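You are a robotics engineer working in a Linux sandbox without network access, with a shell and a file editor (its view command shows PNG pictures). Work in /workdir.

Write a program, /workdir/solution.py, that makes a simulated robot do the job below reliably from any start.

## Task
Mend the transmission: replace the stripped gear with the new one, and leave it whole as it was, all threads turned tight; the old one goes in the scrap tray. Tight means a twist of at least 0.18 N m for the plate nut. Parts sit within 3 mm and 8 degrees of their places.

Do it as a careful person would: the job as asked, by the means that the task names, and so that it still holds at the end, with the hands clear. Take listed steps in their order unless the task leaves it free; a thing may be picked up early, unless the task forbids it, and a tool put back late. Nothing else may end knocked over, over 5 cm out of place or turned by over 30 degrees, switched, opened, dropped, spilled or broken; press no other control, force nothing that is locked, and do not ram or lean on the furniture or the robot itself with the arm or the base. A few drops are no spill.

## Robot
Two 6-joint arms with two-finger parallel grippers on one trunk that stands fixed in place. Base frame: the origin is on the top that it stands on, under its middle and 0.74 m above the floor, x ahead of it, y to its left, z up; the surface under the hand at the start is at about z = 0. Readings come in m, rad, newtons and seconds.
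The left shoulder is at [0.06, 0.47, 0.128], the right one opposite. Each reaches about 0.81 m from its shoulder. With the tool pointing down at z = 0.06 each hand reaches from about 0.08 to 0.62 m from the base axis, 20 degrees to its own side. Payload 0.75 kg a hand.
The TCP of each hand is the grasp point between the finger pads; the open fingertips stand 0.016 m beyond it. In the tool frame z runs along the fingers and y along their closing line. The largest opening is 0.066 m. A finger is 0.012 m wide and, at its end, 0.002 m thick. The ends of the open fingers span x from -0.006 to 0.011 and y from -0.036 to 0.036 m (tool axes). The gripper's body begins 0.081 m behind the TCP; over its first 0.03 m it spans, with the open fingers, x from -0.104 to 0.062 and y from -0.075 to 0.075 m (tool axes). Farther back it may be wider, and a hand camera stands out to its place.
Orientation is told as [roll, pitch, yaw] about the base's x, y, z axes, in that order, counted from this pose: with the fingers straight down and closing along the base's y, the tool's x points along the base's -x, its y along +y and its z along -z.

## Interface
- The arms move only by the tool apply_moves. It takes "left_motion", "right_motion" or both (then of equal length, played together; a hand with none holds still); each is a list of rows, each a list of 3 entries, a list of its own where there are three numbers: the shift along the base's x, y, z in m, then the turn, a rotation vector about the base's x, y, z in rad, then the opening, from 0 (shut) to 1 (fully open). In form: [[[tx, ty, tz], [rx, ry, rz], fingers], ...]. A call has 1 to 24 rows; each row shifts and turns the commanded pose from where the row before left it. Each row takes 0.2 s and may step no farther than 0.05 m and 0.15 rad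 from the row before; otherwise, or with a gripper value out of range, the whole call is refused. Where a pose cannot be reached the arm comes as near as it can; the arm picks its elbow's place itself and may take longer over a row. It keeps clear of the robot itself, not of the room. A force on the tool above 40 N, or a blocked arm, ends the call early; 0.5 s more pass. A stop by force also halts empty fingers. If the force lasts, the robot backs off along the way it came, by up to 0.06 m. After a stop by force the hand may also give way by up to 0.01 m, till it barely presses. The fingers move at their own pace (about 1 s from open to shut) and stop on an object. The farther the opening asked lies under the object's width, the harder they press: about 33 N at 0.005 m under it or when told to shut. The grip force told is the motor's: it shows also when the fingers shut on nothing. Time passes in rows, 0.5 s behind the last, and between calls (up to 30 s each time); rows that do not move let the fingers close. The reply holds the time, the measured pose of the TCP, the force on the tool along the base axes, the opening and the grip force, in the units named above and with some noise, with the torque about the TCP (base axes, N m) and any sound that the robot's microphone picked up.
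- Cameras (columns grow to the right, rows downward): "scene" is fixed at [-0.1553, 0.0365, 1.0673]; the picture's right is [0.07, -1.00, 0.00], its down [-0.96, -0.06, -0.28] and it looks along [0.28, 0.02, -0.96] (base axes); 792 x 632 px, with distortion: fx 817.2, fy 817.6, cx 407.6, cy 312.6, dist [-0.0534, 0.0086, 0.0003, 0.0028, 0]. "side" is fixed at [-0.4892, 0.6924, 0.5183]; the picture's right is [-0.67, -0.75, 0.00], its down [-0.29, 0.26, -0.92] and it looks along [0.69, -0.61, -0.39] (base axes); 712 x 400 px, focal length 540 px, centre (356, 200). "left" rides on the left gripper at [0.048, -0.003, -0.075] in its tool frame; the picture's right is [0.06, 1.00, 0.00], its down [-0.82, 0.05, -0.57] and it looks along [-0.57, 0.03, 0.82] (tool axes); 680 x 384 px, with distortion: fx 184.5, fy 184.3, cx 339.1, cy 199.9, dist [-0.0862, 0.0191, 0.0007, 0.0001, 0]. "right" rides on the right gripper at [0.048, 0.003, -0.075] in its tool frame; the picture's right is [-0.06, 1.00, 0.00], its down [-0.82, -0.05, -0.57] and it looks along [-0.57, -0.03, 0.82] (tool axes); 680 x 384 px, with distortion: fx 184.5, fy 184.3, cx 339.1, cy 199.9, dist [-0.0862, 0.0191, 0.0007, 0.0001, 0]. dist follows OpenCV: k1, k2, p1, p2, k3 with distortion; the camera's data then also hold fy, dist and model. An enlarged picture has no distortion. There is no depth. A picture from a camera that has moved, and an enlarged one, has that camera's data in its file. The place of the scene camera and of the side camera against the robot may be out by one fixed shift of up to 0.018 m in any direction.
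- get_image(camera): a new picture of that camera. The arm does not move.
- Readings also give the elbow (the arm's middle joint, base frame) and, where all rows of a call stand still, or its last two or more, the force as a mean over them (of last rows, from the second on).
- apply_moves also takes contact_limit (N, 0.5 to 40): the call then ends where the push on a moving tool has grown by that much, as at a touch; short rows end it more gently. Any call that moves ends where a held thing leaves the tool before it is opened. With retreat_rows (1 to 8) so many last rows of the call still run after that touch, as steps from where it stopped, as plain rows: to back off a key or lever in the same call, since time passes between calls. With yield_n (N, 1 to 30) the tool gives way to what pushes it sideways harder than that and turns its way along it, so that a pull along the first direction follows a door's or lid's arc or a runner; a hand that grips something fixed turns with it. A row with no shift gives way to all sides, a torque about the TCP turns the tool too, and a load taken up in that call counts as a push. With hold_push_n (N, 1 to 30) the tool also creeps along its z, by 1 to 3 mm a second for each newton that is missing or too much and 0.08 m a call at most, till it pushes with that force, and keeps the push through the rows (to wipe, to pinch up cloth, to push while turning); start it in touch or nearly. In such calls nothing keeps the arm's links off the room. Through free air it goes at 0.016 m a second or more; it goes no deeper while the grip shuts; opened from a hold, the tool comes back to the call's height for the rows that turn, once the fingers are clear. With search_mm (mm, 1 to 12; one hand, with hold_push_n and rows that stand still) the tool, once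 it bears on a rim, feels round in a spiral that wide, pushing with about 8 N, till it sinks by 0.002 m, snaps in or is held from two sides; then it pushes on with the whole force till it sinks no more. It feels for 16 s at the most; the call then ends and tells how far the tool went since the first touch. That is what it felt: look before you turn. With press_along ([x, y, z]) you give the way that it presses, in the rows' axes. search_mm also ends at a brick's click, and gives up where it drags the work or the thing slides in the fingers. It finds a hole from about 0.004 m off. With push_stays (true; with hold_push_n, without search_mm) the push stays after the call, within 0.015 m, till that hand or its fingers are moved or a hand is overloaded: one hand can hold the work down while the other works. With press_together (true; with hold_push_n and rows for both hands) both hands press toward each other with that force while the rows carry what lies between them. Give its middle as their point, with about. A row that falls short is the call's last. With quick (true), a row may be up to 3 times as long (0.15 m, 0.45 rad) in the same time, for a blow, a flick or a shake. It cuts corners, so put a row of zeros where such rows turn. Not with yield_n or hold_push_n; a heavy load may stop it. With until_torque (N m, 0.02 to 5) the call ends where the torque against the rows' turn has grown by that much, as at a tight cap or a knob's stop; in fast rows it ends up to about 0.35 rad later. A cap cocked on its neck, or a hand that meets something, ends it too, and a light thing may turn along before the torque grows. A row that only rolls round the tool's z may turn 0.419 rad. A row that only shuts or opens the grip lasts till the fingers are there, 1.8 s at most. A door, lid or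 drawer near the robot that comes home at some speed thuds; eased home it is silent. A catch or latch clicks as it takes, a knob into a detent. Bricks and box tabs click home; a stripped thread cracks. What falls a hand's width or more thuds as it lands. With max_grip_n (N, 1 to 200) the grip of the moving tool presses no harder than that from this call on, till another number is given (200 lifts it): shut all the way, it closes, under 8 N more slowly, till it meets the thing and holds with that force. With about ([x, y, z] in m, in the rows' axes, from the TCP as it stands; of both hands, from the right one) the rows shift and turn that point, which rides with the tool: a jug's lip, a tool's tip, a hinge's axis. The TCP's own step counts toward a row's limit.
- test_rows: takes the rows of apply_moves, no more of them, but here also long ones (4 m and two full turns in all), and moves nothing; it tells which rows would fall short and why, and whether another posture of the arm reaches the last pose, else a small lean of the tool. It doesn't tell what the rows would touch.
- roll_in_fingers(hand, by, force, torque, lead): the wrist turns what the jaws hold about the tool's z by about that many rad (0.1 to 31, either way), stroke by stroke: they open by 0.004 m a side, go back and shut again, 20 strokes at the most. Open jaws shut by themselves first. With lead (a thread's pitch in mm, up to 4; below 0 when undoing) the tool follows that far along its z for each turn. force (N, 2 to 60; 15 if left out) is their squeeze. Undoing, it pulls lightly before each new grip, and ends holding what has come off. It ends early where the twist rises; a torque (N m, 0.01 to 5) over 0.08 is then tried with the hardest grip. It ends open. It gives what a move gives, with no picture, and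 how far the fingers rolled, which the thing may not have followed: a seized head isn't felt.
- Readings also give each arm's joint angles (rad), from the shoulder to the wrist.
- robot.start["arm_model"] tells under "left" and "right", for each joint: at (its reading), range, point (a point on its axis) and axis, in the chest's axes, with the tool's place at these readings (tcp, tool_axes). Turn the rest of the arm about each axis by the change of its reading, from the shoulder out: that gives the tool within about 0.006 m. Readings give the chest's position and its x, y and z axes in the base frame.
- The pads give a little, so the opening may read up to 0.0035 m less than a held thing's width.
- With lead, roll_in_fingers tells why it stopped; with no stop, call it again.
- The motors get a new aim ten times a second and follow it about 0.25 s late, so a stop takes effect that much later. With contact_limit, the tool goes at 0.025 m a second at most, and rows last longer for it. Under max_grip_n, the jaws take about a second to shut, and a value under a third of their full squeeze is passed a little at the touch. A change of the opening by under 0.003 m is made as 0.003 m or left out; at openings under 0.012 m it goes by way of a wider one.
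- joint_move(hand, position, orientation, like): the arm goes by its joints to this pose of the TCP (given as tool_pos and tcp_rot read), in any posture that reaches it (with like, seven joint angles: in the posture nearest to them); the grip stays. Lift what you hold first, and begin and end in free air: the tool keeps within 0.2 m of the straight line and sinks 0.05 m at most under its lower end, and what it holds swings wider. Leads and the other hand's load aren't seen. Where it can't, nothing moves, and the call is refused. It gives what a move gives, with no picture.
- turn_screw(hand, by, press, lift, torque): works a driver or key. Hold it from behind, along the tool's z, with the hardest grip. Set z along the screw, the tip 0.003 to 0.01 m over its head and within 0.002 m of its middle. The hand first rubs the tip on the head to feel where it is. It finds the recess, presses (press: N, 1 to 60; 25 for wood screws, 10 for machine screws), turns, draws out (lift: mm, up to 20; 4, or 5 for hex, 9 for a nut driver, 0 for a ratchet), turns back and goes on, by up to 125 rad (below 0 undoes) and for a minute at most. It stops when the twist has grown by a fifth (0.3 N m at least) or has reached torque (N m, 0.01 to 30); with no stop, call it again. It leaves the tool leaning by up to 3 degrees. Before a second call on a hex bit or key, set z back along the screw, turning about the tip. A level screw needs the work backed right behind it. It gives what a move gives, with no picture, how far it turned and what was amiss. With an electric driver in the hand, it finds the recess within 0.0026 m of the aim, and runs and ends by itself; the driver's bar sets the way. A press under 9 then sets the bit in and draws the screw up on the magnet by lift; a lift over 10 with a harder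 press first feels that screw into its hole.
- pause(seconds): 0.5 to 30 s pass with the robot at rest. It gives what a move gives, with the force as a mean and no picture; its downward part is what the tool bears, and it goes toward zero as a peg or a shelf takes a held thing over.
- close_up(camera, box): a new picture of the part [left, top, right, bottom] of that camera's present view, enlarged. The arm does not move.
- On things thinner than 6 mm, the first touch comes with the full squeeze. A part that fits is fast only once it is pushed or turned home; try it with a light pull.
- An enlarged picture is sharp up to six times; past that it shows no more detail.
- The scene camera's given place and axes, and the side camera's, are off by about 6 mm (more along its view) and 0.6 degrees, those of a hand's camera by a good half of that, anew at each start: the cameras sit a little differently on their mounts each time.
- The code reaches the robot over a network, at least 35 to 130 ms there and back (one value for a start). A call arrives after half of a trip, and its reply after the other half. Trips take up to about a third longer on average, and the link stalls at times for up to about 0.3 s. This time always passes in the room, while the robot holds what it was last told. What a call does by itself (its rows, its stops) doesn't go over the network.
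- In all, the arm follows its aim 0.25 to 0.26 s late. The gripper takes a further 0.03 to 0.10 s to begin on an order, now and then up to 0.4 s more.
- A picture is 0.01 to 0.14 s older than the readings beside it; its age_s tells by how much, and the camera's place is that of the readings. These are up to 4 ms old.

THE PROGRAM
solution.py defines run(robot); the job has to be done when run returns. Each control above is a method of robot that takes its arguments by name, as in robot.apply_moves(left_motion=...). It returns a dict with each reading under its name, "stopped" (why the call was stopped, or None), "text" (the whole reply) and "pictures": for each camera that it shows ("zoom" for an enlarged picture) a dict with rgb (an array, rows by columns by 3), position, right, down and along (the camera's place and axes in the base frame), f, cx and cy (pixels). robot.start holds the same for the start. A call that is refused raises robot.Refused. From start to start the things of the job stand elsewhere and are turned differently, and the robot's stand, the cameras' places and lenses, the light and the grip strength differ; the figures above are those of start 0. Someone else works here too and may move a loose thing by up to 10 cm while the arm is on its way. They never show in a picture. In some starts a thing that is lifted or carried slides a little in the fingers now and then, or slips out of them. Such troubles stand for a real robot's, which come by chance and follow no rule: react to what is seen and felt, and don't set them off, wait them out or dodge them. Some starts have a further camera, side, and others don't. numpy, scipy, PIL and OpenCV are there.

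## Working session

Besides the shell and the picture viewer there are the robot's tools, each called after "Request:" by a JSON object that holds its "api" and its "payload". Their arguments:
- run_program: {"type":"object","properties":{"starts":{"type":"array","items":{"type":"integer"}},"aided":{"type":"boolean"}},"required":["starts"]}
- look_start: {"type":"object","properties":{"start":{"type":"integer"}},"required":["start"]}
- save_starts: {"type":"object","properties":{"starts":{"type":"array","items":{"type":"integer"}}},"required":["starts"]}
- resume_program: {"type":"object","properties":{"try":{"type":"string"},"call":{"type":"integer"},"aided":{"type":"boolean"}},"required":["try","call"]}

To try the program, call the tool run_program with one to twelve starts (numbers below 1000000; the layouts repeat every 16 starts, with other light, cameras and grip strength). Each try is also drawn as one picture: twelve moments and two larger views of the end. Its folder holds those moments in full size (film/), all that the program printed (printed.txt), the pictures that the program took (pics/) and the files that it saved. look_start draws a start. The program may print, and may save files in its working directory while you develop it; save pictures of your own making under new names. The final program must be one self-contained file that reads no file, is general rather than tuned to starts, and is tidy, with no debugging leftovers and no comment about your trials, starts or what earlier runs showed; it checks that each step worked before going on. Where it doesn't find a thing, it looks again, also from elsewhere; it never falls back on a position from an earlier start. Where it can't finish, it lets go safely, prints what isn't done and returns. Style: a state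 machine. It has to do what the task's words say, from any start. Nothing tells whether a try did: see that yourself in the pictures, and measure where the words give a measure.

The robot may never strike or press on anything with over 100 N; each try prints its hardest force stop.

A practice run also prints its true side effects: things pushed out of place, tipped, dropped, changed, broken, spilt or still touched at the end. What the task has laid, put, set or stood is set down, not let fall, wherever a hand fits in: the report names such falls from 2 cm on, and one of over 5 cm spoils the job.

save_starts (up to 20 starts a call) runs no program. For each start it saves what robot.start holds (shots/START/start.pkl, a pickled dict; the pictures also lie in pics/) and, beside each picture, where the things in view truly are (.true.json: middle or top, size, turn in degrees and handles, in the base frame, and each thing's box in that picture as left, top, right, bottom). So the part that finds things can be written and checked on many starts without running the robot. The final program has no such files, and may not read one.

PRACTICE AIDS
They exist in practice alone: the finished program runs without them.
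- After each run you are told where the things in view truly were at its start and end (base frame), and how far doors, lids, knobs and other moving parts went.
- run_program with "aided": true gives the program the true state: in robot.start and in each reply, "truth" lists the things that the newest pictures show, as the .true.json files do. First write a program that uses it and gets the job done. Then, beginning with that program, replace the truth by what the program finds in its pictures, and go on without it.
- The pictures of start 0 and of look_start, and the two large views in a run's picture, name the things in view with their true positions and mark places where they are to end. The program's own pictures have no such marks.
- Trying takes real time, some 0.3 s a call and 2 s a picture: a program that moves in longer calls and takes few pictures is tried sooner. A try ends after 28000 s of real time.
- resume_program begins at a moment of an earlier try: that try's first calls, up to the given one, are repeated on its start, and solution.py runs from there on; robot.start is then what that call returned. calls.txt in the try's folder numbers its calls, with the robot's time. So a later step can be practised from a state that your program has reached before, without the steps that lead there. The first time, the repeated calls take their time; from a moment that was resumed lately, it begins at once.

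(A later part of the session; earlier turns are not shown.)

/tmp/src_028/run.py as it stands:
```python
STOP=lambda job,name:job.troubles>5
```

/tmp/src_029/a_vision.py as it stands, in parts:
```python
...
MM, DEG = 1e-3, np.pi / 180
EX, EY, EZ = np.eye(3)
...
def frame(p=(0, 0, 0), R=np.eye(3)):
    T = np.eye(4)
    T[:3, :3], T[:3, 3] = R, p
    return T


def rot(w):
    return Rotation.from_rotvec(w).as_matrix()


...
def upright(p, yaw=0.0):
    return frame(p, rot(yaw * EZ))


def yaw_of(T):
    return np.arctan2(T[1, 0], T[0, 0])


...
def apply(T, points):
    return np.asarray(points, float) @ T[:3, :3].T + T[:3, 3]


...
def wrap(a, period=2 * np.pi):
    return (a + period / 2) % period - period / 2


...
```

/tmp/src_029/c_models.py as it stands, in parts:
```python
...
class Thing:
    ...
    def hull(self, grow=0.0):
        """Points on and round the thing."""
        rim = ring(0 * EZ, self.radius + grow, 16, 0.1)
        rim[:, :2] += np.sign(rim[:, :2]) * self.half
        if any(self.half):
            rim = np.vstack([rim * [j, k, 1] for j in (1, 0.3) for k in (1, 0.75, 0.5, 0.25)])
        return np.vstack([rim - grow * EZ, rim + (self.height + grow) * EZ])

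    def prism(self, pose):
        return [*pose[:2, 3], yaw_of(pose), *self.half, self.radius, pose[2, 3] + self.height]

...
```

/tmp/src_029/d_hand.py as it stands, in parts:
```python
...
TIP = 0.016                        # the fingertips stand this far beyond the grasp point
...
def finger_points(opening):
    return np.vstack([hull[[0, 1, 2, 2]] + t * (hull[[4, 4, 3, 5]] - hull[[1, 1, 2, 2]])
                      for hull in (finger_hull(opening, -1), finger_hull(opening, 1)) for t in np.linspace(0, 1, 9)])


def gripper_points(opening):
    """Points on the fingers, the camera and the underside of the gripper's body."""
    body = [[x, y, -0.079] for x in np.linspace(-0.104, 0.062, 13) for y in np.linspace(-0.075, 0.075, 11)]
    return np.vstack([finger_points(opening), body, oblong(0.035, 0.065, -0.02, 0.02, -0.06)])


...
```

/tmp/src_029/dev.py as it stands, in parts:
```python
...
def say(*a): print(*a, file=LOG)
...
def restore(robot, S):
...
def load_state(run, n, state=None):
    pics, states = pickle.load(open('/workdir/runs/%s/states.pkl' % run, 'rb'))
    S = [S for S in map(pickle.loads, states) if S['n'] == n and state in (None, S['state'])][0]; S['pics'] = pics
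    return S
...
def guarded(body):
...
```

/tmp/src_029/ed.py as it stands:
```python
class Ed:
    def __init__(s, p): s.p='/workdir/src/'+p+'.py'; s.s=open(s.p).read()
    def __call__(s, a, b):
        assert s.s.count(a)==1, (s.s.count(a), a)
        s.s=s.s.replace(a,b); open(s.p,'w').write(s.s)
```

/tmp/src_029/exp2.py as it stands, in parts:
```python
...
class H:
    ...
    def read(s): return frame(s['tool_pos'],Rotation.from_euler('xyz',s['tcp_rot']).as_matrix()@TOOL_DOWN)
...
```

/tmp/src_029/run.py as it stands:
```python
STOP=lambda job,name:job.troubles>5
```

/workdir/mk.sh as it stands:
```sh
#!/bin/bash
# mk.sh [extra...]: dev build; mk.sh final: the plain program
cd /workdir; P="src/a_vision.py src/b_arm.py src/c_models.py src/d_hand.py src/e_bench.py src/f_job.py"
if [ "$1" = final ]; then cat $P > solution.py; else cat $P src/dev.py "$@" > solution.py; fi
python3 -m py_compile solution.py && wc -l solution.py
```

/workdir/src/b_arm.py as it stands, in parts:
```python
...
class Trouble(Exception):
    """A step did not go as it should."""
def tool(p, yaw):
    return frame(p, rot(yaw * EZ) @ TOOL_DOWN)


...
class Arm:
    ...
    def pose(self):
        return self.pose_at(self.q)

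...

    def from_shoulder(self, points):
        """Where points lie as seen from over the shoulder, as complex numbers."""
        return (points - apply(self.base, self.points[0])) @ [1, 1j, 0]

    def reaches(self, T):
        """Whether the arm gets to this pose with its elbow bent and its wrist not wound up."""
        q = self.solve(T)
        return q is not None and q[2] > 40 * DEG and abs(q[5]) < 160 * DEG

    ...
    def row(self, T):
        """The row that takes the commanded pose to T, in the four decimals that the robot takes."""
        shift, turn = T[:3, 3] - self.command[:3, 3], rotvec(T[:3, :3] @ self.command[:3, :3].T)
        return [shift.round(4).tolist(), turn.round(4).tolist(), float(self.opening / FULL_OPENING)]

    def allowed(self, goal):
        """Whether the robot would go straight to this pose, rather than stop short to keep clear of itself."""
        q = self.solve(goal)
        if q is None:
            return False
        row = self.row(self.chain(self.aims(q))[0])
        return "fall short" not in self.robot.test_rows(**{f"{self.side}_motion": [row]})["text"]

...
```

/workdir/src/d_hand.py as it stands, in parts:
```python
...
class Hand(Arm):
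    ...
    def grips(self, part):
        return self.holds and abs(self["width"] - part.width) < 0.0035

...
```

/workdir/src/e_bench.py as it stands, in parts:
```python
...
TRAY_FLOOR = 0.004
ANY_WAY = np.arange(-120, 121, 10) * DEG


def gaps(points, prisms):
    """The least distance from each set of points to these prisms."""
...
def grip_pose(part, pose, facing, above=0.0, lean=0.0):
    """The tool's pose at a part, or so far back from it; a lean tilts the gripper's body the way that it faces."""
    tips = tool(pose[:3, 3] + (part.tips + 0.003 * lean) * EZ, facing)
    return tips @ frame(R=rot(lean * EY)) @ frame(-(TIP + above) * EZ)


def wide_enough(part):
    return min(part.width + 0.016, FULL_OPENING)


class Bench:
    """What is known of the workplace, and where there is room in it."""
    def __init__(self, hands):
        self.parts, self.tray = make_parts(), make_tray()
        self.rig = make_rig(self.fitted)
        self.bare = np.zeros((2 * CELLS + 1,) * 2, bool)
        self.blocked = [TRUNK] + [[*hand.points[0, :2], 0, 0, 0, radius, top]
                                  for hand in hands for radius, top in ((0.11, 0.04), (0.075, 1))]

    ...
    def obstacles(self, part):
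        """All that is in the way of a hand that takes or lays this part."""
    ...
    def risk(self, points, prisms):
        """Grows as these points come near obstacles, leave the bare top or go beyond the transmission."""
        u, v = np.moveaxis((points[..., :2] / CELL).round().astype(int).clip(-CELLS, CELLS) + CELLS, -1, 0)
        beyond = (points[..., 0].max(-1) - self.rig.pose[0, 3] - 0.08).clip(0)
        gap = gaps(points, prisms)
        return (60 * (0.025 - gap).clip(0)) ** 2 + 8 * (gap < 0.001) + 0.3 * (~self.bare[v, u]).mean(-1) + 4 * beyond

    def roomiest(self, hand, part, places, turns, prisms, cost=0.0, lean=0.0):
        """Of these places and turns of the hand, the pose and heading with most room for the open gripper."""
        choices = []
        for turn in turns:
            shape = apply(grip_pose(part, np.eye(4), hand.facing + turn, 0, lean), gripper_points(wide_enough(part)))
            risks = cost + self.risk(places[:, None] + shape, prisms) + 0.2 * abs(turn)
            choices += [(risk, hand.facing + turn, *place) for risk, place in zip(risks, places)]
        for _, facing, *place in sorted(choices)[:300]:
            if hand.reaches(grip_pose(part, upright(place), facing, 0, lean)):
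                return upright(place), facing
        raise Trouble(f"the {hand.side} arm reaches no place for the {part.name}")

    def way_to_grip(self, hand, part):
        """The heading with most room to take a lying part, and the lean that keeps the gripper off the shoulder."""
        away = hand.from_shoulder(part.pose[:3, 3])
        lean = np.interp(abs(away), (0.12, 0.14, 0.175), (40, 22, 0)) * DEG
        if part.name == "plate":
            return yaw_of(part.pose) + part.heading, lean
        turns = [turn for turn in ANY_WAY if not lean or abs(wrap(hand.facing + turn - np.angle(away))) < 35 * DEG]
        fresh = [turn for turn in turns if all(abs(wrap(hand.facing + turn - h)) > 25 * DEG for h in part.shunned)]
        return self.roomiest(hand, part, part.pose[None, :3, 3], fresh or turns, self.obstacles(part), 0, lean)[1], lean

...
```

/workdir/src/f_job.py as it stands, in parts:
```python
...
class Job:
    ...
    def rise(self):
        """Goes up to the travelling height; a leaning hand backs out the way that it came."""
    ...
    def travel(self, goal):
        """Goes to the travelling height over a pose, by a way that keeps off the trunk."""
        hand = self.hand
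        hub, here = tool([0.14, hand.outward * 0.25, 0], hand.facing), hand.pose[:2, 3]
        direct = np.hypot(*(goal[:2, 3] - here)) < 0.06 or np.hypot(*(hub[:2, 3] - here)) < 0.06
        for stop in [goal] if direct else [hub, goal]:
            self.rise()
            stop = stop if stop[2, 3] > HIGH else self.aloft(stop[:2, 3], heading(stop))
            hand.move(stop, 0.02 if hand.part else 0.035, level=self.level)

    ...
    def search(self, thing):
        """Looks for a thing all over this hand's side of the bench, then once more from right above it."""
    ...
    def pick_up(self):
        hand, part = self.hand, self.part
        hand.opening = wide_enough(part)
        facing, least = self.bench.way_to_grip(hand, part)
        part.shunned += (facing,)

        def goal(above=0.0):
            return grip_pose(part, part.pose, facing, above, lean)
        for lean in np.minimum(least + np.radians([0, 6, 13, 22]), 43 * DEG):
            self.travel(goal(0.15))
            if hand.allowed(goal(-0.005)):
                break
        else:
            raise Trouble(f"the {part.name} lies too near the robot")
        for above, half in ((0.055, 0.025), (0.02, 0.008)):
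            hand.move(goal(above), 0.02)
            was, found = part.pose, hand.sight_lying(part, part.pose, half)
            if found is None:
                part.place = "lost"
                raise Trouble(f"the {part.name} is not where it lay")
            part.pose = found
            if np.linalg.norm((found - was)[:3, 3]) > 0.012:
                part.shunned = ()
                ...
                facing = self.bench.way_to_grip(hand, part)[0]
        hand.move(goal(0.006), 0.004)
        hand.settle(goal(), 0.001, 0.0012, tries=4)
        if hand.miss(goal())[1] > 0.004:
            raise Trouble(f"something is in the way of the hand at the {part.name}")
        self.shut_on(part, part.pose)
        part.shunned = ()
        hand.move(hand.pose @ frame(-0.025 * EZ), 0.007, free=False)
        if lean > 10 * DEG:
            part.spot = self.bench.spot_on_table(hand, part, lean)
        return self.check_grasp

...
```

```bash
cd /workdir && sed -n '/===== 23[0-9] lift_off pulley/,/===== .* choose pulley.*XX/p' runs/034_start152/log.txt | sed "s/\['head pan[^]]*\]'\]//" | cut -c1-220 | head -52; echo; sed -n '/===== 219 find pulley/,$p' runs/028_start134/log.txt | cut -c1-220 | head -24
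```

```text
===== 219 find pulley
220 r travel<find t326 [129.2  30.4 192.4] [-0.1 -0.1 90.5] lag [-1.1  0.4 13.1] F [0.5, 2.0, 1.3] Mz -0.04 w 0.0656 0.0 
221     sight_fixed  True share 0.74 n 341 strain 0.5 fits 1 0.0s moved [-0.1 -0.1 -0.2] [ 0.01  0.07 -0.09]
222     foot_on_rig pulley True share 0.84 n 57 strain 1.2 fits 1 1.2s proud -0.8 [ 0.2  0.7 90.6]
===== 222 choose pulley
===== 222 grip_on_rig pulley
223 r travel<grip_on_rig t327 [128.1  30.6 185.9] [ 0.2  0.1 90.6] lag [-0.4 -0.5 12.5] F [1.0, 7.5, 3.0] Mz 0.02 w 0.0566 0.0 
224     sight_fixed  True share 0.87 n 327 strain 0.5 fits 1 0.0s moved [ 0.1 -0.1 -0.1] [0.03 0.05 0.01]
225     foot_on_rig pulley True share 0.81 n 55 strain 1.2 fits 1 1.1s proud -0.7 [ 0.2  0.7 90.6]
226 r grip_on_rig t329 [128.2  30.6 148.7] [ 0.1  0.3 90.7] lag [ 0.9 -0.4 18.2] F [1.0, 11.6, 1.3] Mz -0.01 w 0.0566 0.1 
227     sight_fixed  True share 0.80 n 211 strain 0.5 fits 1 0.0s moved [0.2 0.1 0.3] [ 0.   -0.05  0.06]
228 r grip_on_rig t330 [129.3  30.  138.2] [-0.2 -0.  90.8] lag [-0.1  0.5 19.3] F [2.5, 12.1, 1.4] Mz -0.03 w 0.0566 0.0 
229 r settle<grip_on_rig t331 [127.6  31.4 135.3] [ 0.1 -0.4 90.8] lag [0.5 0.5 3.6] F [0.4, 0.7, 2.2] Mz 0.05 w 0.0566 0.2 
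230 r settle<grip_on_rig t332 [127.8  30.3 132.5] [ 0.2  0.1 90.8] lag [1.5 1.4 7.6] F [-0.6, -6.9, -0.6] Mz -0.03 w 0.0566 0.1 
231 r settle<grip_on_rig t332 [128.8  29.9 135.4] [-0.1  0.2 90.8] lag [ 1.1  2.3 14.2] F [-2.0, -5.5, -2.6] Mz -0.02 w 0.0566 0.1 
232 r set_fingers<shut_on<grip_on_rig t334 [128.5  30.1 135.6] [-0.2  0.2 90.9] lag [ 0.9  1.2 12.7] F [0.4, 5.1, 0.4] Mz -0.03 w 0.0406 31.7 
===== 232 lift_off pulley
233 r lift_off t336 [128.3  29.9 146.3] [-0.2  0.3 90.9] load [128.4  30.3 127. ] [ 0.   0.1 90.6] lag [ 0.9  1.6 15.1] F [0.1, -5.1, -3.3] Mz -0.04 w 0.0406 31.7 
234 r lift_off t337 [128.4  29.8 157.7] [-0.2  0.3 90.9] load [128.5  30.3 138.4] [ 0.1  0.1 90.5] lag [ 0.6  1.3 14.3] F [-1.2, -4.8, -3.3] Mz 0.02 w 0.0406 31.6 
235 r lift_off t338 [128.8  29.8 167.4] [-0.2  0.3 90.8] load [128.9  30.2 148.1] [ 0.   0.1 90.5] lag [0.3 1.7 8.7] F [-1.9, -9.3, -3.4] Mz 0.0 w 0.0406 31.8 
236 r lift_off t339 [128.7  29.4 174.6] [-0.2  0.3 90.8] load [128.8  29.8 155.3] [ 0.   0.1 90.5] lag [-0.2  1.5 13.8] F [-0.9, -5.7, -4.2] Mz -0.01 w 0.0406 31.7 
===== 236 check_grasp pulley
237     sight_held pulley True share 0.87 n 74 strain 0.4 fits 1 1.3s grasp [-0.6 -0.  18.9] [ 0.1 -0.5 -0.8] change [-0.2 -0.4 -0.4  0.1 -0.   0.4]
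===== 237 park pulley
```

```bash
cd /workdir && awk '$1+0>=226 && $1+0<=285 || /^=====/ && $2>=226 && $2<=285 || /^!!!!!/ && $2>=226 && $2<=285' runs/034_start152/log.txt | sed "s/\['head pan[^]]*\]'\]//" | cut -c1-200
```

```text
226 r set_fingers<shut_on<grip_on_rig t339 [146.6  37.3 135.7] [ 0.1 -0.1 92.9] lag [ 0.3  1.2 13.1] F [0.1, 4.2, 0.8] Mz -0.02 w 0.0406 32.8 
===== 226 lift_off pulley
227 r lift_off t341 [146.6  37.2 146.5] [ 0.1  0.  92.9] load [146.5  37.  127.7] [ 0.   0.1 92.6] lag [-0.   1.5 15.1] F [-0.8, -5.6, -3.7] Mz -0.01 w 0.0406 33.0 
228 r lift_off t342 [146.9  36.7 155.6] [ 0.2  0.1 92.8] load [146.8  36.5 136.9] [ 0.1  0.2 92.6] lag [-0.1  1.5 16.6] F [-1.5, -4.0, -4.0] Mz 0.0 w 0.0406 33.2 
229 r lift_off t343 [145.7  37.3 165.8] [ 0.5  0.2 93. ] load [145.5  37.  147.1] [ 0.4  0.3 92.7] lag [0.7 1.5 8.8] F [-1.3, -10.8, -3.2] Mz -0.01 w 0.0406 33.2 
230 r lift_off t345 [146.4  37.2 175.5] [ 0.3 -0.  93.1] load [146.4  37.1 156.8] [ 0.2  0.1 92.9] lag [ 0.7  0.1 12.5] F [0.3, 4.2, 1.1] Mz -0.02 w 0.0 23.4 ['stopped in row 2 (right hand): the held 
!!!!! 230 lift_off the right arm was stopped: stopped in row 2 (right hand): the held thing left the tool; the commanded pose is now the measured one
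===== 230 recover pulley
231 r set_fingers<recover t346 [146.3  37.  175.3] [ 0.4 -0.  93.1] load [146.1  36.9 156.6] [ 0.3  0.1 92.9] lag [ 0.1 -0.3 13.3] F [0.5, 4.3, 2.0] Mz -0.01 w 0.0 23.1 
232 r set_fingers<let_go<recover t348 [146.   37.3 175.5] [ 0.4 -0.  93.2] load [145.9  37.1 156.7] [ 0.3  0.1 92.9] lag [ 0.2 -0.5 13.1] F [-0.3, -2.3, -0.3] Mz -0.03 w 0.013 0.1 
233 r rise<recover t349 [145.1  36.6 185.9] [ 0.   0.3 93.2] lag [-0.2  1.4 11.9] F [-1.3, -10.5, -4.4] Mz 0.06 w 0.013 0.1 
234 r resync<rise<recover t350 [144.7  36.9 186.8] [ 0.   0.3 93.2] lag [ 0.3  1.2 11. ] F [-0.9, -4.2, -1.9] Mz -0.02 w 0.013 0.0 
===== 234 choose pulley
===== 234 find pulley
235 r travel<find t351 [147.   37.2 193.2] [ 0.  -0.2 92.5] lag [ 1.4  0.1 11.2] F [-0.4, -5.0, -2.1] Mz 0.05 w 0.066 0.1 
236     sight_fixed  True share 0.76 n 351 strain 0.3 fits 1 0.0s moved [-0.2 -0.2  0.1] [ 0.    0.06 -0.01]
237     foot_on_rig pulley True share 0.84 n 57 strain 0.9 fits 1 1.1s proud -0.7 [ 0.2  0.5 92.6]
===== 237 choose pulley
===== 237 grip_on_rig pulley
238 r travel<grip_on_rig t352 [146.8  37.2 186.7] [ 0.2  0.1 92.5] lag [-0.9 -0.3 12.1] F [1.6, 9.4, 2.7] Mz 0.0 w 0.0569 0.0 
239     sight_fixed  True share 0.91 n 339 strain 0.5 fits 1 0.0s moved [-0.1 -0.1  0.1] [ 0.01  0.02 -0.01]
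240     foot_on_rig pulley True share 0.87 n 59 strain 1.1 fits 1 1.2s proud -0.7 [ 0.2  0.6 92.6]
241 r grip_on_rig t354 [147.5  37.5 148.7] [-0.1  0.1 92.7] lag [-0.4  0.1 17.6] F [2.1, 12.0, 1.4] Mz -0.02 w 0.0569 0.0 
242     sight_fixed  True share 0.77 n 214 strain 0.3 fits 1 0.0s moved [ 0.1  0.3 -0.2] [ 0.02 -0.05  0.03]
243 r grip_on_rig t356 [146.6  38.  141.2] [-0.  -0.1 92.7] lag [-0.9 -0.2 16. ] F [1.3, 10.6, 1.4] Mz 0.02 w 0.0569 0.1 
244 r settle<grip_on_rig t356 [146.7  37.2 134.6] [-0.   0.  92.7] lag [-0.1  0.5  9.3] F [0.8, 5.9, 1.9] Mz -0.02 w 0.0569 0.1 
245 r set_fingers<shut_on<grip_on_rig t358 [146.4  36.3 131.3] [-0.   0.2 92.8] lag [-0.2  1.8 14.8] F [0.9, 3.9, -0.4] Mz -0.01 w 0.0437 32.6 
===== 245 lift_off pulley
246 r lift_off t360 [146.8  34.4 137.1] [-0.   0.8 93.1] load [146.8  35.1 122.1] [-0.   0.6 93. ] lag [-0.8  3.3 18.3] F [0.0, -4.4, -8.2] Mz 0.01 w 0.0408 32.2 
247 r lift_off t361 [146.2  34.6 143.7] [ 0.1  0.8 92.9] load [146.1  35.4 128.7] [ 0.2  0.6 92.8] lag [-0.8  3.  17.3] F [-0.7, -3.7, -3.7] Mz -0.01 w 0.0406 31.8 
248 r lift_off t362 [146.6  34.2 149.8] [ 0.1  0.6 92.9] load [146.5  35.  134.7] [ 0.2  0.4 92.7] lag [-0.5  2.5 24.7] F [0.2, 1.3, -3.9] Mz 0.0 w 0.0406 31.5 
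249 r lift_off t363 [146.4  35.3 158.7] [ 0.1  0.4 92.9] load [146.4  36.2 143.7] [ 0.1  0.2 92.7] lag [-0.7  2.5  8.1] F [-1.1, -9.9, -3.2] Mz 0.01 w 0.0406 32.1 
250 r lift_off t365 [146.4  34.7 166.5] [ 0.2  0.5 92.8] load [146.3  35.5 151.5] [ 0.2  0.3 92.7] lag [-0.3  2.9  9.2] F [-1.5, -9.1, -4.2] Mz -0.01 w 0.0406 31.2 
===== 250 check_grasp pulley
251     sight_held pulley True share 0.80 n 68 strain 1.0 fits 9 1.2s grasp [-3.2 -0.1 15.9] [-0.3 -1.1 -0.5] change [-0.4 -0.9 -0.4  2.3 -0.1 -0.9]
===== 251 park pulley
252 r rise<travel<park t366 [146.1  33.1 186.7] [ 0.2  0.5 93. ] load [146.   36.3 170.8] [-0.1 -0.7 92.4] lag [0.  2.6 9.4] F [-0.8, -9.7, -3.1] Mz -0.03 w 0.0406 32.0 
253 r travel<park t370 [ 137.3 -248.4   83.3] [-0.1 -0.  90.3] load [ 137.4 -245.2   67.4] [-0.4 -1.2 89.8] lag [ 3.3 -1.9  4.7] F [1.8, 5.0, -1.8] Mz 0.03 w 0.0406 31.7 
254 r travel<park t372 [ -21.2 -192.4   86.8] [ 0.3  0.5 89.7] load [ -21.1 -189.3   70.9] [-0.  -0.7 89.1] lag [-3.7  3.7  2.9] F [2.0, -4.7, -0.9] Mz 0.01 w 0.0406 31.9 
256 r set_down<park t373 [ -23.1 -193.9   52. ] [ 0.3  1.  90.1] load [ -23.1 -190.9   36.1] [ 0.  -0.2 89.5] lag [-1.8  1.1 -1.3] F [0.3, 1.6, 2.3] Mz 0.02 w 0.0406 31.8 
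257     sight_held pulley True share 0.81 n 69 strain 0.0 fits 1 1.2s grasp [-3.3 -0.1 16. ] [-0.3 -1.2 -0.3] change [ 0.  -0.1  0.2  0.1  0.  -0.1]
258 r set_down<park t375 [ -23.4 -193.    26.3] [ 0.2  1.2 90.1] load [ -23.4 -190.    10.3] [-0.1 -0.  89.8] lag [-0.8  0.7 -0.2] F [-0.3, 1.1, 1.9] Mz 0.01 w 0.0406 31.8 
259 r settle<set_down<park t376 [ -23.5 -192.8   22.5] [ 0.2  1.2 90.1] load [ -23.5 -189.8    6.5] [-0.1 -0.  89.8] lag [-0.9  0.6  0.1] F [1.1, 0.6, 3.0] Mz -0.01 w 0.0406 31.7 
260 r set_down<park t377 [ -24.1 -192.5   16.6] [ 0.2  1.2 89.7] load [ -24.  -189.6    0.6] [-0.1 -0.1 89.4] lag [-0.3  0.1 -0. ] F [0.1, 0.4, 9.7] Mz -0.03 w 0.0406 31.7 
261 r set_fingers<let_go<set_down t378 [ -25.  -192.5   16.6] [ 0.3  1.1 89.7] load [ -25.  -189.5    0.6] [-0.  -0.1 89.4] lag [-0.4  3.7  4.4] F [-0.6, 0.7, -1.1] Mz -0.01 w 0.0535 0.1 
262 r set_down<park t380 [ -24.9 -192.9   67. ] [ 0.3  1.2 90. ] lag [-1.2  7.3  9.4] F [-0.1, 0.4, -4.7] Mz -0.02 w 0.0535 0.0 
263     sight_lying pulley True share 0.77 n 75 strain 3.0 fits 1 1.1s moved [0.  0.1 0.1] [-0.   -0.06 -0.01] at [ -24.4 -188.9   -0. ] 79.1 off [-0.4  0.7  0. ]
===== 263 choose pulley
===== 263 grip_on_rig plate
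264 r rise<travel<grip_on_rig t382 [ -24.4 -190.5  190. ] [ 0.1 -0.4 90.2] lag [-2.   0.4 10.5] F [0.4, 0.1, -3.1] Mz 0.0 w 0.0595 0.2 
265 r travel<grip_on_rig t384 [ 138.6 -250.1  187.8] [-0.1 -0.2 89.9] lag [ 1.7 -1.1  6.1] F [1.0, 4.8, 1.8] Mz -0.01 w 0.0595 0.1 
266 r travel<grip_on_rig t387 [147.6  60.4 193.5] [-0.7 -3.5 92.3] lag [-2.6  2.4  6.2] F [-1.1, -9.4, -3.6] Mz 0.01 w 0.0595 0.0 
267     sight_fixed  True share 0.87 n 370 strain 0.9 fits 1 0.0s moved [0.2 0.4 0.2] [ 0.08 -0.09 -0.04]
268 r grip_on_rig t388 [143.3  61.2 140.6] [ 0.  -0.4 93. ] lag [-0.9  1.8  3.4] F [0.9, 1.6, 3.4] Mz -0.03 w 0.0595 0.1 
269     sight_fixed  True share 0.87 n 242 strain 3.4 fits 1 0.0s moved [ 0.2 -0.6 -1.1] [-0.05  0.22  0.12]
270 r grip_on_rig t390 [145.6  61.9 129.8] [-0.   0.3 92.8] lag [2.6 0.8 4.7] F [0.4, -1.5, 2.3] Mz -0.02 w 0.0595 0.0 
271 r settle<grip_on_rig t391 [146.   62.3 122.8] [-0.   0.3 92.9] lag [-0.3  0.2 21.6] F [1.6, 12.1, 1.7] Mz 0.0 w 0.0595 0.0 
272 r settle<grip_on_rig t391 [145.2  62.4 124.7] [ 0.2 -0.1 92.8] lag [-0.2 -0.4 21. ] F [1.8, 14.8, 2.3] Mz -0.05 w 0.0595 0.0 
273 r settle<grip_on_rig t392 [145.1  60.9 126.3] [ 0.1  0.1 92.8] lag [ 1.3  0.2 23. ] F [0.5, 3.8, -2.6] Mz 0.02 w 0.0595 0.0 
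274 r settle<grip_on_rig t393 [145.9  63.1 128.4] [-0.2 -0.6 92.8] lag [0.9 0.6 4.3] F [-0.1, -2.6, 1.3] Mz -0.01 w 0.0595 0.1 
275 r settle<grip_on_rig t394 [145.2  60.7 124.6] [ 0.   0.2 92.8] lag [ 0.  -0.8  4.7] F [-0.8, 1.4, 1.1] Mz 0.01 w 0.0595 0.0 
276 r settle<grip_on_rig t395 [146.   62.8 126.1] [-0.2 -0.4 92.8] lag [ 0.9  2.5 17.4] F [-1.1, -5.5, -2.3] Mz -0.02 w 0.0595 0.0 
277 r set_fingers<shut_on<grip_on_rig t396 [145.8  63.2 125.4] [-0.3 -0.5 92.8] lag [ 0.3  0.4 15.4] F [1.4, 9.5, 2.6] Mz -0.02 w 0.0434 33.0 
===== 277 lift_off plate
278 r lift_off t398 [145.3  63.3 134.7] [-0.3 -0.3 92.9] load [145.5  61.7 116.7] [-0.2 -0.1  2.7] lag [ 0.8  1.4 11.2] F [-1.5, -10.4, -5.2] Mz -0.01 w 0.0434 32.2 
279 r lift_off t399 [145.9  63.3 144.2] [-0.5 -0.4 92.9] load [146.2  61.7 126.2] [-0.2 -0.2  2.7] lag [ 0.5  0.8 18.9] F [-1.6, -4.4, -6.5] Mz 0.0 w 0.0434 32.5 
280 r lift_off t400 [145.2  62.5 153.1] [-0.4 -0.3 93. ] load [145.5  60.9 135.1] [-0.2 -0.2  2.8] lag [ 0.9  1.6 11.4] F [-2.2, -11.7, -5.6] Mz -0.03 w 0.0434 32.3 
281 r lift_off t401 [145.8  62.2 163. ] [-0.4 -0.2 93.2] load [146.   60.5 145.1] [-0.3 -0.2  2.9] lag [ 1.6  1.6 10.4] F [-2.4, -12.7, -5.5] Mz -0.01 w 0.0434 32.7 
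282 r lift_off t402 [145.5  61.8 172.2] [-0.3 -0.3 93.1] load [145.7  60.2 154.3] [-0.2 -0.   2.8] lag [0.6 1.8 9.5] F [-1.7, -13.0, -6.7] Mz -0.03 w 0.0434 32.6 
===== 282 check_grasp plate
283     sight_held plate True share 0.89 n 198 strain 0.4 fits 1 1.1s grasp [ 2.3  0.  18.4] [ -0.5   0.4 -90.3] change [ 0.   0.1 -0.  -0.  -0.6 -0.5]
===== 283 park plate
284 r rise<travel<park t404 [145.7  63.1 185.7] [-0.8 -3.2 93.1] load [146.   61.9 167.2] [ 2.7 -0.4  2.8] lag [-0.9 -3.6 24. ] F [1.7, 15.5, 2.7] Mz -0.02 w 0.0434 32.8 
285 r travel<park t408 [ 136.4 -253.6  159.5] [-0.1 -0.5 90.2] load [ 136.4 -255.7  141.1] [ 0.   0.3 -0.1] lag [4.  3.7 9.5] F [0.0, 1.1, -4.9] Mz 0.01 w 0.0434 32.7 
```

```bash
cd /workdir && cat > src/moves.py <<'E'
import glob,re,sys,numpy as np
for d in sorted(glob.glob('runs/0[1-9]*_start*')):
    try: L=open(d+'/log.txt').read().split('\n')
    except: continue
    part=''
    for i,l in enumerate(L):
        if l.startswith('====='): part=' '.join(l.split()[3:])
        if l.startswith('!!!!!') and 'not where it lay' in l:
            P=lambda x: np.array(re.search(r' at \[([^\]]*)\]',x).group(1).split(),float)[:2]
            a=[x for x in L[:i] if 'sight_lying '+part+' True' in x]; b=[x for x in L[i:] if 'sight_lying '+part+' True' in x]
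            if a and b: print(d[5:],part,P(a[-1]),'->',P(b[0]),(P(b[0])-P(a[-1])).round(), np.linalg.norm(P(b[0])-P(a[-1])).round())
E
python3 src/moves.py
```

```text
019_start14 plate [  65.  -217.9] -> [  35.9 -169.7] [-29.  48.] 56.0
019_start7 new gear [114.6 305.3] -> [ 75.3 235.8] [-39. -70.] 80.0
020_start17 spacer [ -26.3 -330.4] -> [  20.4 -273.3] [47. 57.] 74.0
020_start18 spacer [ -26.7 -327.1] -> [ -36.2 -238. ] [-10.  89.] 90.0
020_start31 right nut [ 145.9 -309.6] -> [ 113.2 -259. ] [-33.  51.] 60.0
020_start44 pinion [ 19.1 224.1] -> [ 44.8 181.2] [ 26. -43.] 50.0
021_start104 left nut [-25.3 273.9] -> [-34.7 197.2] [ -9. -77.] 77.0
021_start110 output gear [ -20.2 -259.1] -> [  -2.7 -284.5] [ 18. -25.] 31.0
024_start112 right nut [ 125.2 -177.8] -> [  62.3 -203.9] [-63. -26.] 68.0
024_start116 new gear [ 71.6 308. ] -> [130.2 298.1] [ 59. -10.] 59.0
024_start117 right nut [ 155.5 -299.7] -> [  67.1 -318. ] [-88. -18.] 90.0
026_start125 spacer [ 123.5 -259.8] -> [ 124.4 -260. ] [ 1. -0.] 1.0
028_start136 output gear [ -19.2 -260.2] -> [   1.2 -313.5] [ 20. -53.] 57.0
028_start138 plate [  55.4 -218.9] -> [  54.1 -164.4] [-1. 54.] 55.0
028_start139 left nut [134. 291.] -> [104.6 341.1] [-29.  50.] 58.0
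029_start143 pinion [  5.1 260.3] -> [  7.5 202.4] [  2. -58.] 58.0
029_start150 spacer [ 195.4 -330.2] -> [ 145.6 -392.2] [-50. -62.] 80.0
034_start154 new gear [ -1.9 240.9] -> [ 77.1 283.9] [79. 43.] 90.0
034_start161 new gear [140.1 261.1] -> [146.8 299.5] [ 7. 38.] 39.0
034_start162 new gear [-17. 291.] -> [ 68.7 323.7] [86. 33.] 92.0
```

```bash
cd /workdir && python3 - <<'E'
exec(open('/workdir/src/ed.py').read())
rep=Ed('d_hand')
rep('''        return self.holds and abs(self["width"] - part.width) < 0.0035''','''        return self.holds and -0.0035 < self["width"] - part.width < 0.0016''')
rep=Ed('e_bench')
rep('''    tips = tool(pose[:3, 3] + (part.tips + 0.003 * lean) * EZ, facing)
    return tips @ frame(R=rot(lean * EY)) @ frame(-(TIP + above) * EZ)
''','''    tips = tool(pose[:3, 3] + (part.tips + 0.003 * max(lean, -3 * lean)) * EZ, facing)
    return tips @ frame(0.006 * lean * EX, rot(lean * EY)) @ frame(-(TIP + above) * EZ)
''')
rep('''ANY_WAY = np.arange(-120, 121, 10) * DEG
''','''ANY_WAY, LEANS = np.arange(-120, 121, 10) * DEG, np.radians([0, 15, 28, 40, -15, -28])
''')
rep('''((0.11, 0.04), (0.075, 1))''','''((0.11, 0.04), (0.085, 1))''')
s=open('/workdir/src/e_bench.py').read()
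a=s.index('    def roomiest(')
s=s[:a]+'''    def roomiest(self, hand, part, places, turns, leans, prisms, cost=0.0):
        """For each lean, the place and heading with most room for the open gripper; the best of them first."""
        ways = []
        for lean in leans:
            choices = []
            for facing in hand.facing + np.array(turns):
                shape = apply(grip_pose(part, np.eye(4), facing, 0, lean), gripper_points(wide_enough(part)))
                risks = cost + self.risk(places[:, None] + shape, prisms) + 0.2 * abs(facing - hand.facing)
                choices += [(risk + 5 * abs(lean) ** 0.5, facing, *place) for risk, place in zip(risks, places)]
            for risk, facing, *place in sorted(choices)[:300]:
                if hand.reaches(grip_pose(part, upright(place), facing, 0, lean)):
                    ways.append((risk, upright(place), facing, lean))
                    break
        if not ways:
            raise Trouble(f"the {hand.side} arm reaches no place for the {part.name}")
        return [way[1:] for way in sorted(ways, key=lambda way: way[0])]

    def ways_to_grip(self, hand, part):
        turns = [turn for turn in ANY_WAY if all(abs(wrap(hand.facing + turn - h)) > 25 * DEG for h in part.shunned)]
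        if part.name == "plate":
            turns = [wrap(yaw_of(part.pose) + part.heading - hand.facing)]
        return self.roomiest(hand, part, part.pose[None, :3, 3], turns or ANY_WAY, LEANS, self.obstacles(part))

    def spot_in_tray(self, hand, part):
        places = apply(self.tray.pose, [[x, y, TRAY_FLOOR] for x in (-0.008, 0, 0.008) for y in (-0.008, 0, 0.008)])
        prisms = self.obstacles(part)
        cost = self.risk(places[:, None] + part.hull(), prisms)
        return self.roomiest(hand, part, places, ANY_WAY, [0], prisms, cost)[0][:2]

    def spot_on_table(self, hand, part, lean=0.0):
        """A place on this hand's side where the part can be laid and taken up again.

        What comes off before the plate goes to the back, so that nothing has to be carried over it.
        """
        waiting = [other for other in self.parts.values() if other.spot and other is not part]
        prisms = self.obstacles(part) + [other.prism(other.spot[0]) for other in waiting]
        x, y = np.meshgrid(np.arange(max(part.radius, 0.02) - 0.045, 0.2, 0.01), np.arange(0.12, 0.36, 0.01))
        places = np.c_[x.ravel(), hand.outward * y.ravel(), 0 * x.ravel()]
        liked = [0.06 - 0.07 * np.sign(part.foot - self.parts["plate"].foot), hand.outward * 0.22, 0]
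        cost = self.risk(places[:, None] + part.hull(), prisms) + 2 * np.linalg.norm(places - liked, axis=1)
        cost += (60 * (0.195 - np.hypot(*(places - hand.points[0])[:, :2].T)).clip(0)) ** 2
        for other in waiting:
            fingers = apply(grip_pose(other, *other.spot), finger_points(wide_enough(other)))
            cost += (60 * (0.02 - gaps(fingers - places[:, None], [part.prism(np.eye(4))])).clip(0)) ** 2
        turns = [0] if part.name == "plate" else np.radians([0, 45, -45, -hand.outward * 90])
        return self.roomiest(hand, part, places, turns, [lean], prisms, cost)[0][:2]
'''
open('/workdir/src/e_bench.py','w').write(s)
rep=Ed('b_arm')
rep('''    def from_shoulder(self, points):
        """Where points lie as seen from over the shoulder, as complex numbers."""
        return (points - apply(self.base, self.points[0])) @ [1, 1j, 0]

''','')
rep=Ed('f_job')
rep('''        facing, least = self.bench.way_to_grip(hand, part)
        part.shunned += (facing,)

        def goal(above=0.0):
            return grip_pose(part, part.pose, facing, above, lean)
        for lean in np.minimum(least + np.radians([0, 6, 13, 22]), 43 * DEG):
            self.travel(goal(0.15))
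            if hand.allowed(goal(-0.005)):
                break
        else:
            raise Trouble(f"the {part.name} lies too near the robot")
''','''
        def goal(above=0.0):
            yaw = yaw_of(part.pose) + part.heading if part.name == "plate" else facing
            return grip_pose(part, part.pose, yaw, above, lean)
        for _, facing, lean in self.bench.ways_to_grip(hand, part):
            part.shunned += (facing,)
            self.travel(goal(0.15))
            if hand.allowed(goal(-0.005)):
                break
        else:
            raise Trouble(f"the {part.name} lies too near the robot")
''')
rep('''            if part.name == "plate":
                facing = self.bench.way_to_grip(hand, part)[0]
''','')
rep('''        if lean > 10 * DEG:
''','''        if lean:
''')
rep('''        hub, here = tool([0.14, hand.outward * 0.25, 0], hand.facing), hand.pose[:2, 3]
        direct = np.hypot(*(goal[:2, 3] - here)) < 0.06 or np.hypot(*(hub[:2, 3] - here)) < 0.06
        for stop in [goal] if direct else [hub, goal]:
''','''        ends = np.array([hand.pose[:2, 3], goal[:2, 3]]) * [1, hand.outward]
        direct = (ends > (0.105, 0.18)).all(0).any() or np.ptp(ends, axis=0).max() < 0.05
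        for stop in [goal] if direct else [tool([0.12, hand.outward * 0.21, 0], hand.facing), goal]:
''')
E
cat src/spots.py /tmp/r.py
```

```text
import os,sys,types; os.chdir('/tmp/w')
exec(open('/workdir/solution.py').read())
robot=types.SimpleNamespace(start={},_n=0)
for runname in sys.argv[1:]:
    pics,states=pickle.load(open('/workdir/runs/%s/states.pkl'%runname,'rb'))
    S=[S for S in map(pickle.loads,states) if S['state']=='choose'][0]; S['pics']=pics
    job=restore(robot,S); b=job.bench
    for p in b.parts.values(): p.spot=None
    t=time.time()
    for part in sorted(b.fitted, key=lambda part: -part.radius - part.half[1]):
        if part.name!='old gear': part.spot=b.spot_on_table(job.hands[part.side],part)
    print(runname,' '.join('%s(%d,%d,%d)'%(p.name[:2]+p.name[-1],*mm(p.spot[0])[:2],p.spot[1]/DEG) for p in b.parts.values() if p.spot),'%.0fs'%(time.time()-t))
import os
os.chdir('/tmp')
exec(open('/workdir/src/off2.py').read())
s=open('/workdir/src/dev.py').read(); exec(s[s.index('def snapshot'):s.index('STATES = []')]); exec(s[s.index('def load_state'):s.index('def szoom')]); PICS={};BASE=[0]
class R: start={}
def job_at(run,pick):
    pics,states=pickle.load(open('/workdir/runs/%s/states.pkl'%run,'rb'))
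    S=[S for S in map(pickle.loads,states) if pick(S)][0];S['pics']=pics
    return restore(R(),S)
```

```bash
cd /workdir && sed -i 's/np.ptp(ends, axis=0).max() < 0.05/np.ptp(ends, axis=0).max() < 0.06/' src/f_job.py && ./mk.sh src/run.py && mkdir -p /tmp/w && OMP_NUM_THREADS=1 python3 src/spots.py 034_start15{1,2,3,4,5,7,8,9} 034_start16{0,1,2,3} 029_start156 029_start140
```

```text
1829 solution.py
034_start151 let(-25,280,-90) rit(-25,-200,90) ker(125,-270,90) puy(-23,-260,45) ple(55,-220,90) spr(185,-320,90) our(129,-190,180) pin(15,230,-90) 3s
034_start152 let(-5,220,-90) rit(-25,-200,90) ker(135,-290,90) puy(-23,-260,45) ple(55,-220,90) spr(195,-320,90) our(139,-220,180) pin(145,290,-90) 3s
034_start153 let(-5,190,-90) rit(-25,-200,90) ker(135,-290,90) puy(-23,-260,45) ple(55,-220,90) spr(195,-320,90) our(139,-220,180) pin(135,290,-90) 3s
034_start154 let(-25,180,-90) rit(-25,-200,90) ker(125,-270,90) puy(-23,-260,45) ple(55,-220,90) spr(185,-320,90) our(129,-190,180) pin(135,290,-90) 3s
034_start155 let(-15,220,-90) rit(115,-180,180) ker(115,-270,180) puy(-23,-190,90) ple(55,-220,90) spr(195,-330,90) our(-20,-260,45) pin(135,290,-90) 3s
034_start157 let(-5,220,-90) rit(5,-160,180) ker(125,-170,180) puy(-23,-300,90) ple(65,-220,90) spr(125,-260,180) our(-20,-230,90) pin(145,290,-90) 3s
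034_start158 let(-15,280,-90) rit(-25,-200,90) ker(115,-170,180) puy(-23,-260,45) ple(55,-220,90) spr(195,-330,90) our(129,-260,180) pin(5,220,-90) 3s
034_start159 let(-25,250,-90) rit(115,-270,135) ker(115,-180,180) puy(-23,-190,90) ple(55,-220,90) spr(185,-320,90) our(-20,-260,45) pin(135,290,-90) 3s
034_start160 let(-25,190,-90) rit(-25,-200,90) ker(125,-270,90) puy(-23,-260,45) ple(55,-220,90) spr(185,-320,90) our(129,-190,180) pin(135,290,-90) 3s
034_start161 let(-15,280,-90) rit(-25,-200,90) ker(125,-270,90) puy(-23,-260,45) ple(55,-220,90) spr(185,-320,90) our(129,-190,180) pin(25,230,-90) 3s
034_start162 let(-5,220,-90) rit(115,-270,135) ker(115,-180,180) puy(-23,-190,90) ple(55,-220,90) spr(195,-330,90) our(-20,-260,45) pin(135,290,-90) 3s
034_start163 let(-25,260,-90) rit(-25,-200,90) ker(115,-170,180) puy(-23,-260,45) ple(55,-220,90) spr(185,-320,90) our(129,-260,180) pin(15,210,-90) 3s
029_start156 let(-25,280,-90) rit(-25,-200,90) ker(135,-280,90) puy(-23,-260,45) ple(55,-220,90) spr(185,-320,90) our(149,-220,90) pin(15,230,-90) 3s
029_start140 let(-25,280,-90) rit(-25,-200,90) ker(135,-280,90) puy(-23,-260,45) ple(55,-220,90) spr(185,-320,90) our(149,-220,90) pin(15,230,-90) 3s
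```

```bash
cd /workdir && cat > src/exp10.py <<'E'
STOP=lambda job,name:job.troubles>5 or (name=='choose' and job.bench.parts['spacer'].home)
def body(robot):
    S = load_state('029_start150', 519, 'pick_up'); job = restore(robot, S); hand = job.hand
    job.bench.blocked = Bench(job.hands.values()).blocked
    try: job.run(job.pick_up)
    except SystemExit: pass
    part = job.bench.parts['pulley']; hand.opening = wide_enough(part)
    for p in job.bench.parts.values():
        if p.place == 'table' and p is not part: p.place = 'lost'
    for xy in ((-.02, -.14), (-.02, -.11), (0.0, -.085), (.04, -.09), (.07, -.06), (.13, -.10), (.2, -.03), (.06, -.33), (-.03, -.37), (.2, -.42)):
        part.pose = upright([*xy, 0]); part.shunned = (); row = []
        try:
            for _, facing, lean in job.bench.ways_to_grip(hand, part):
                goal = lambda a: grip_pose(part, part.pose, facing, a, lean)
                gap = gaps(apply(goal(0), gripper_points(wide_enough(part))), job.bench.obstacles(part))
                job.travel(goal(0.15)); ok = hand.allowed(goal(-0.005))
                row.append('%d/%d gap %d:%s' % (round(facing / DEG), round(lean / DEG), gap * 1e3, ok))
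                if ok: break
        except Trouble as e: row.append(str(e)); job.rise()
        say('PROBE', xy, *row)
run = guarded(body)
E
./mk.sh src/exp10.py
```

```text
1849 solution.py
```

Request:
{"api": "resume_program", "payload": {"try": "029_start150", "call": 518}}

```text
start 150: the program ran to its end; ended at 767 s after 85 calls; force stops 0; side effects: none; picture: runs/035_start150/film.png
truly, at the start (base frame, m): lower sleeve middle [0.14, 0.036, 0.077], turned -90.0 degrees; new gear middle [0.053, 0.194, 0.006], turned 144.0 degrees; brass pinion middle [0.14, 0.074, 0.094], turned -90.0 degrees; output gear middle [0.14, 0.036, 0.09], turned -90.0 degrees; gear spacer middle [0.14, 0.036, 0.102], turned -90.0 degrees; bearing plate middle [0.14, 0.06, 0.112], turned -90.0 degrees; output pulley middle [0.14, 0.036, 0.126], turned -90.0 degrees; plate nut middle [0.14, 0.146, 0.127], turned -90.0 degrees; plate nut middle [0.14, -0.026, 0.127], turned -90.0 degrees; shaft keeper middle [0.14, 0.036, 0.144], turned -90.0 degrees; stripped gear middle [0.14, 0.074, 0.076], turned -90.0 degrees; scrap tray top [0.225, -0.22, 0.004], turned -90.0 degrees; leaflet middle [0.304, 0.298, 0.133], turned -90.0 degrees; scrap tray middle [0.225, -0.22, 0.013], turned -90.0 degrees; pine blank middle [0.4, -0.24, 0.01], turned 91.0 degrees; cordless driver middle [0.533, 0.187, 0.028], turned 90.0 degrees
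truly, at the end (base frame, m): lower sleeve middle [0.14, 0.036, 0.077], turned -90.0 degrees; new gear middle [0.14, 0.073, 0.076], turned -150.0 degrees; brass pinion middle [0.14, 0.074, 0.094], turned -90.0 degrees; output gear middle [0.14, 0.036, 0.09], turned -90.0 degrees; gear spacer middle [0.14, 0.036, 0.102], turned -70.0 degrees; bearing plate middle [0.067, -0.215, 0.005], turned -91.0 degrees; output pulley middle [-0.012, -0.184, 0.009], turned -91.0 degrees; plate nut middle [0.144, 0.294, 0.01], turned -176.0 degrees; plate nut middle [0.126, -0.175, 0.01], turned 136.0 degrees; shaft keeper middle [0.126, -0.266, 0.008], turned -1.0 degrees; stripped gear middle [0.227, -0.21, 0.01], turned 108.0 degrees; scrap tray top [0.225, -0.22, 0.004], turned -90.0 degrees; leaflet middle [0.304, 0.298, 0.133], turned -90.0 degrees; pine blank middle [0.4, -0.35, 0.01], turned 83.0 degrees; scrap tray middle [0.225, -0.22, 0.013], turned -90.0 degrees; pine blank middle [0.4, -0.24, 0.01], turned 91.0 degrees
calls 604 real 73 s
```

```bash
cd /workdir && d=$(ls -d runs/035*); cut -c1-190 $d/log.txt | head -32; grep "PROBE\|!!!!!\|out of reach" $d/log.txt | cut -c1-300
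```

```text
519 r restore<body t671 [ 147.1 -392.3  230.4] [-0.5  0.1 89.8] lag [-1.5 -1.5  1.1] F [1.7, 2.4, 2.3] Mz -0.02 w 0.0658 0.0 ['7.62 times; it has an f, cx and cy of its own']
===== 519 pick_up spacer
520 r travel<pick_up t672 [ 200.3 -343.4  191.3] [ 0.2  0.1 40. ] lag [4.6 3.2 3.5] F [-2.0, -2.8, -2.0] Mz -0.02 w 0.0356 0.0 
522 r pick_up t674 [ 166.6 -372.7   64.8] [ 0.3 28.5 40.5] lag [-0.2 -0.3 -0.8] F [0.7, 0.5, 2.1] Mz 0.01 w 0.0356 0.1 
523     sight_lying spacer True share 0.93 n 86 strain 0.1 fits 1 0.7s moved [ 0. -0. -0.] [ 0.01 -0.   -0.  ] at [ 144.2 -391.4    0. ] 90.1 off [-0.4  0.4  0. ]
524 r pick_up t675 [ 153.8 -383.7   36.2] [-0.2 28.1 39.6] lag [-0.2  0.3 -2.3] F [0.5, 1.9, 2.4] Mz 0.05 w 0.0356 0.1 
525     sight_lying spacer True share 1.00 n 92 strain 6.4 fits 1 0.7s moved [-0.2 -0.2 -0.2] [0.01 0.1  0.02] at [ 143.8 -391.6    0. ] 90.1 off [-0.4 -0.1  0. ]
526 r pick_up t677 [ 149.  -387.7   21.7] [-0.2 28.2 39.5] lag [-0.4  0.2 -0.6] F [0.6, 0.6, 2.8] Mz 0.04 w 0.0356 0.0 
527 r settle<pick_up t678 [ 147.3 -388.8   16.9] [-0.1 28.2 39.5] lag [-0.6  0.2 -0.4] F [0.4, 0.0, 2.0] Mz 0.04 w 0.0356 0.1 
528 r set_fingers<shut_on<pick_up t680 [ 147.4 -388.7   16.8] [-0.1 28.1 39.5] lag [2.6 1.9 1.3] F [0.5, 0.5, -0.1] Mz 0.01 w 0.0196 32.8 
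529 r pick_up t681 [ 158.3 -380.5   38.2] [-0.2 27.9 39.4] load [ 154.8 -383.4   21.4] [-0.2 -0.1 90. ] lag [3.8 3.4 4.2] F [-0.4, 1.3, -4.2] Mz 0.0 w 0.0196 32.5 
===== 529 check_grasp spacer
530     sight_held spacer True share 0.97 n 39 strain 0.0 fits 7 1.2s grasp [-3.9  0.  17.4] [-22.4 -17.5  53.9] change [-0.1  0.  -0.2 -0.1  0.1 -0.4]
===== 530 park spacer
531 r rise<travel<park t684 [ 202.7 -344.3  192.8] [-0.2 -0.7 39.2] load [ 205.9 -341.7  175.5] [-23.1 -17.7  93.3] lag [1.7 1.1 7.2] F [0.4, 0.7, -3.3] Mz -0.02 w 0.0196 32.8 
532 r travel<park t685 [ 194.7 -333.5  189.5] [ 0.1 -0.2 89.9] load [ 194.7 -329.5  172.1] [-22.5 -17.7 143.8] lag [0.1 0.3 0.7] F [-0.1, -0.6, 1.8] Mz 0.03 w 0.0196 32.8 
534 r set_down<park t687 [ 193.9 -338.1   52.6] [ 0.2 27.9 93.8] load [ 194.1 -342.8   35.3] [ -0.   -0.3 144.1] lag [ 0.8  2.1 -1.1] F [0.7, 0.9, 2.1] Mz -0.07 w 0.0196 33.3 
535     sight_held spacer True share 0.95 n 38 strain 0.0 fits 1 0.8s grasp [-3.9 -0.  17.4] [-22.4 -17.5  53.9] change [ 0. -0.  0. -0.  0.  0.]
536 r set_down<park t689 [ 193.8 -335.4   27.1] [ 0.4 28.4 90. ] load [ 193.7 -340.3   10. ] [  0.4  -0.1 140.2] lag [ 1.1 -0.1 -0.2] F [0.2, 0.3, 2.4] Mz 0.04 w 0.0196 33.2 
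537 r settle<set_down<park t690 [ 195.1 -335.    23.4] [ 0.2 28.3 90.4] load [ 195.1 -339.8    6.2] [  0.2  -0.  140.7] lag [ 0.8 -0.4  0.3] F [-0.5, 0.5, 2.8] Mz -0.06 w 0.0196 33.0 
538 r set_down<park t691 [ 195.1 -335.4   18.3] [-0.  28.2 90.2] load [ 195.1 -340.1    1.2] [  0.    0.  140.6] lag [ 0.7 -0.2  0. ] F [1.1, 1.5, 2.5] Mz -0.06 w 0.0196 32.7 
539 r set_down<park t692 [ 195.1 -335.6   16.9] [-0.1 28.3 90.2] load [ 195.1 -340.4   -0.3] [  0.1   0.1 140.7] lag [ 0.2  0.1 -1.7] F [-0.5, -0.1, 12.3] Mz -0.1 w 0.0196 33.1 
540 r set_fingers<let_go<set_down t694 [ 195.3 -335.5   17.4] [-0.1 28.4 90.2] load [ 195.4 -340.3    0.3] [  0.1   0.2 140.7] lag [2.3 2.9 2. ] F [-2.1, -3.0, -0.8] Mz 0.03 w 0.0326 0.0 
541 r set_down<park t695 [ 195.8 -310.8   61.3] [-0.3 28.5 90.3] lag [1.9 5.4 6.7] F [-0.6, 0.8, -4.7] Mz 0.02 w 0.0326 0.1 
542     sight_lying spacer True share 0.97 n 89 strain 0.5 fits 1 0.7s moved [ 0.1 -0.   0.3] [0.02 0.01 0.01] at [ 195.5 -341.     0. ] 140.7 off [ 0.4 -0.6  0. ]
===== 542 choose spacer
===== 542 pick_up spacer
543 r rise<travel<pick_up t698 [ 196.7 -254.3  192.1] [-0.2 -0.5 90.4] lag [0.5 2.5 9.8] F [0.0, 1.2, -3.2] Mz 0.0 w 0.0354 0.1 
544 r travel<pick_up t699 [ 196.9 -339.9  189.4] [ -0.3   0.3 120. ] lag [-1.4 -2.7  4.3] F [1.9, 2.8, 1.7] Mz 0.0 w 0.0354 0.0 
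546 r pick_up t701 [ 194.3 -341.6   74.3] [  0.4  -0.  119.9] lag [ 1.1  0.4 -1. ] F [-1.0, 1.3, 3.4] Mz 0.05 w 0.0354 0.0 
547     sight_lying spacer True share 0.98 n 90 strain 0.0 fits 1 0.8s moved [ 0. -0. -0.] [-0.    0.01 -0.  ] at [ 195. -342.    0.] 140.7 off [-0.5 -1.   0. ]
548 r pick_up t702 [ 195.  -342.5   38.7] [ -0.    0.2 120. ] lag [ 0.3  0.5 -1.2] F [1.6, -0.4, 2.4] Mz -0.02 w 0.0354 0.0 
PROBE (-0.02, -0.14) 170/0 gap 11:True
PROBE (-0.02, -0.11) 210/40 gap 27:True
PROBE (0.0, -0.085) -30/40 gap -3:False 90/-28 gap -20:True
PROBE (0.04, -0.09) -30/28 gap 10:True
PROBE (0.07, -0.06) -10/15 gap -13:True
PROBE (0.13, -0.1) 90/-28 gap 12:True
PROBE (0.2, -0.03) -10/15 gap 16:True
PROBE (0.06, -0.33) 90/15 gap 12:True
PROBE (-0.03, -0.37) 130/28 gap 16:True
PROBE (0.2, -0.42) 20/15 gap 20:True
```

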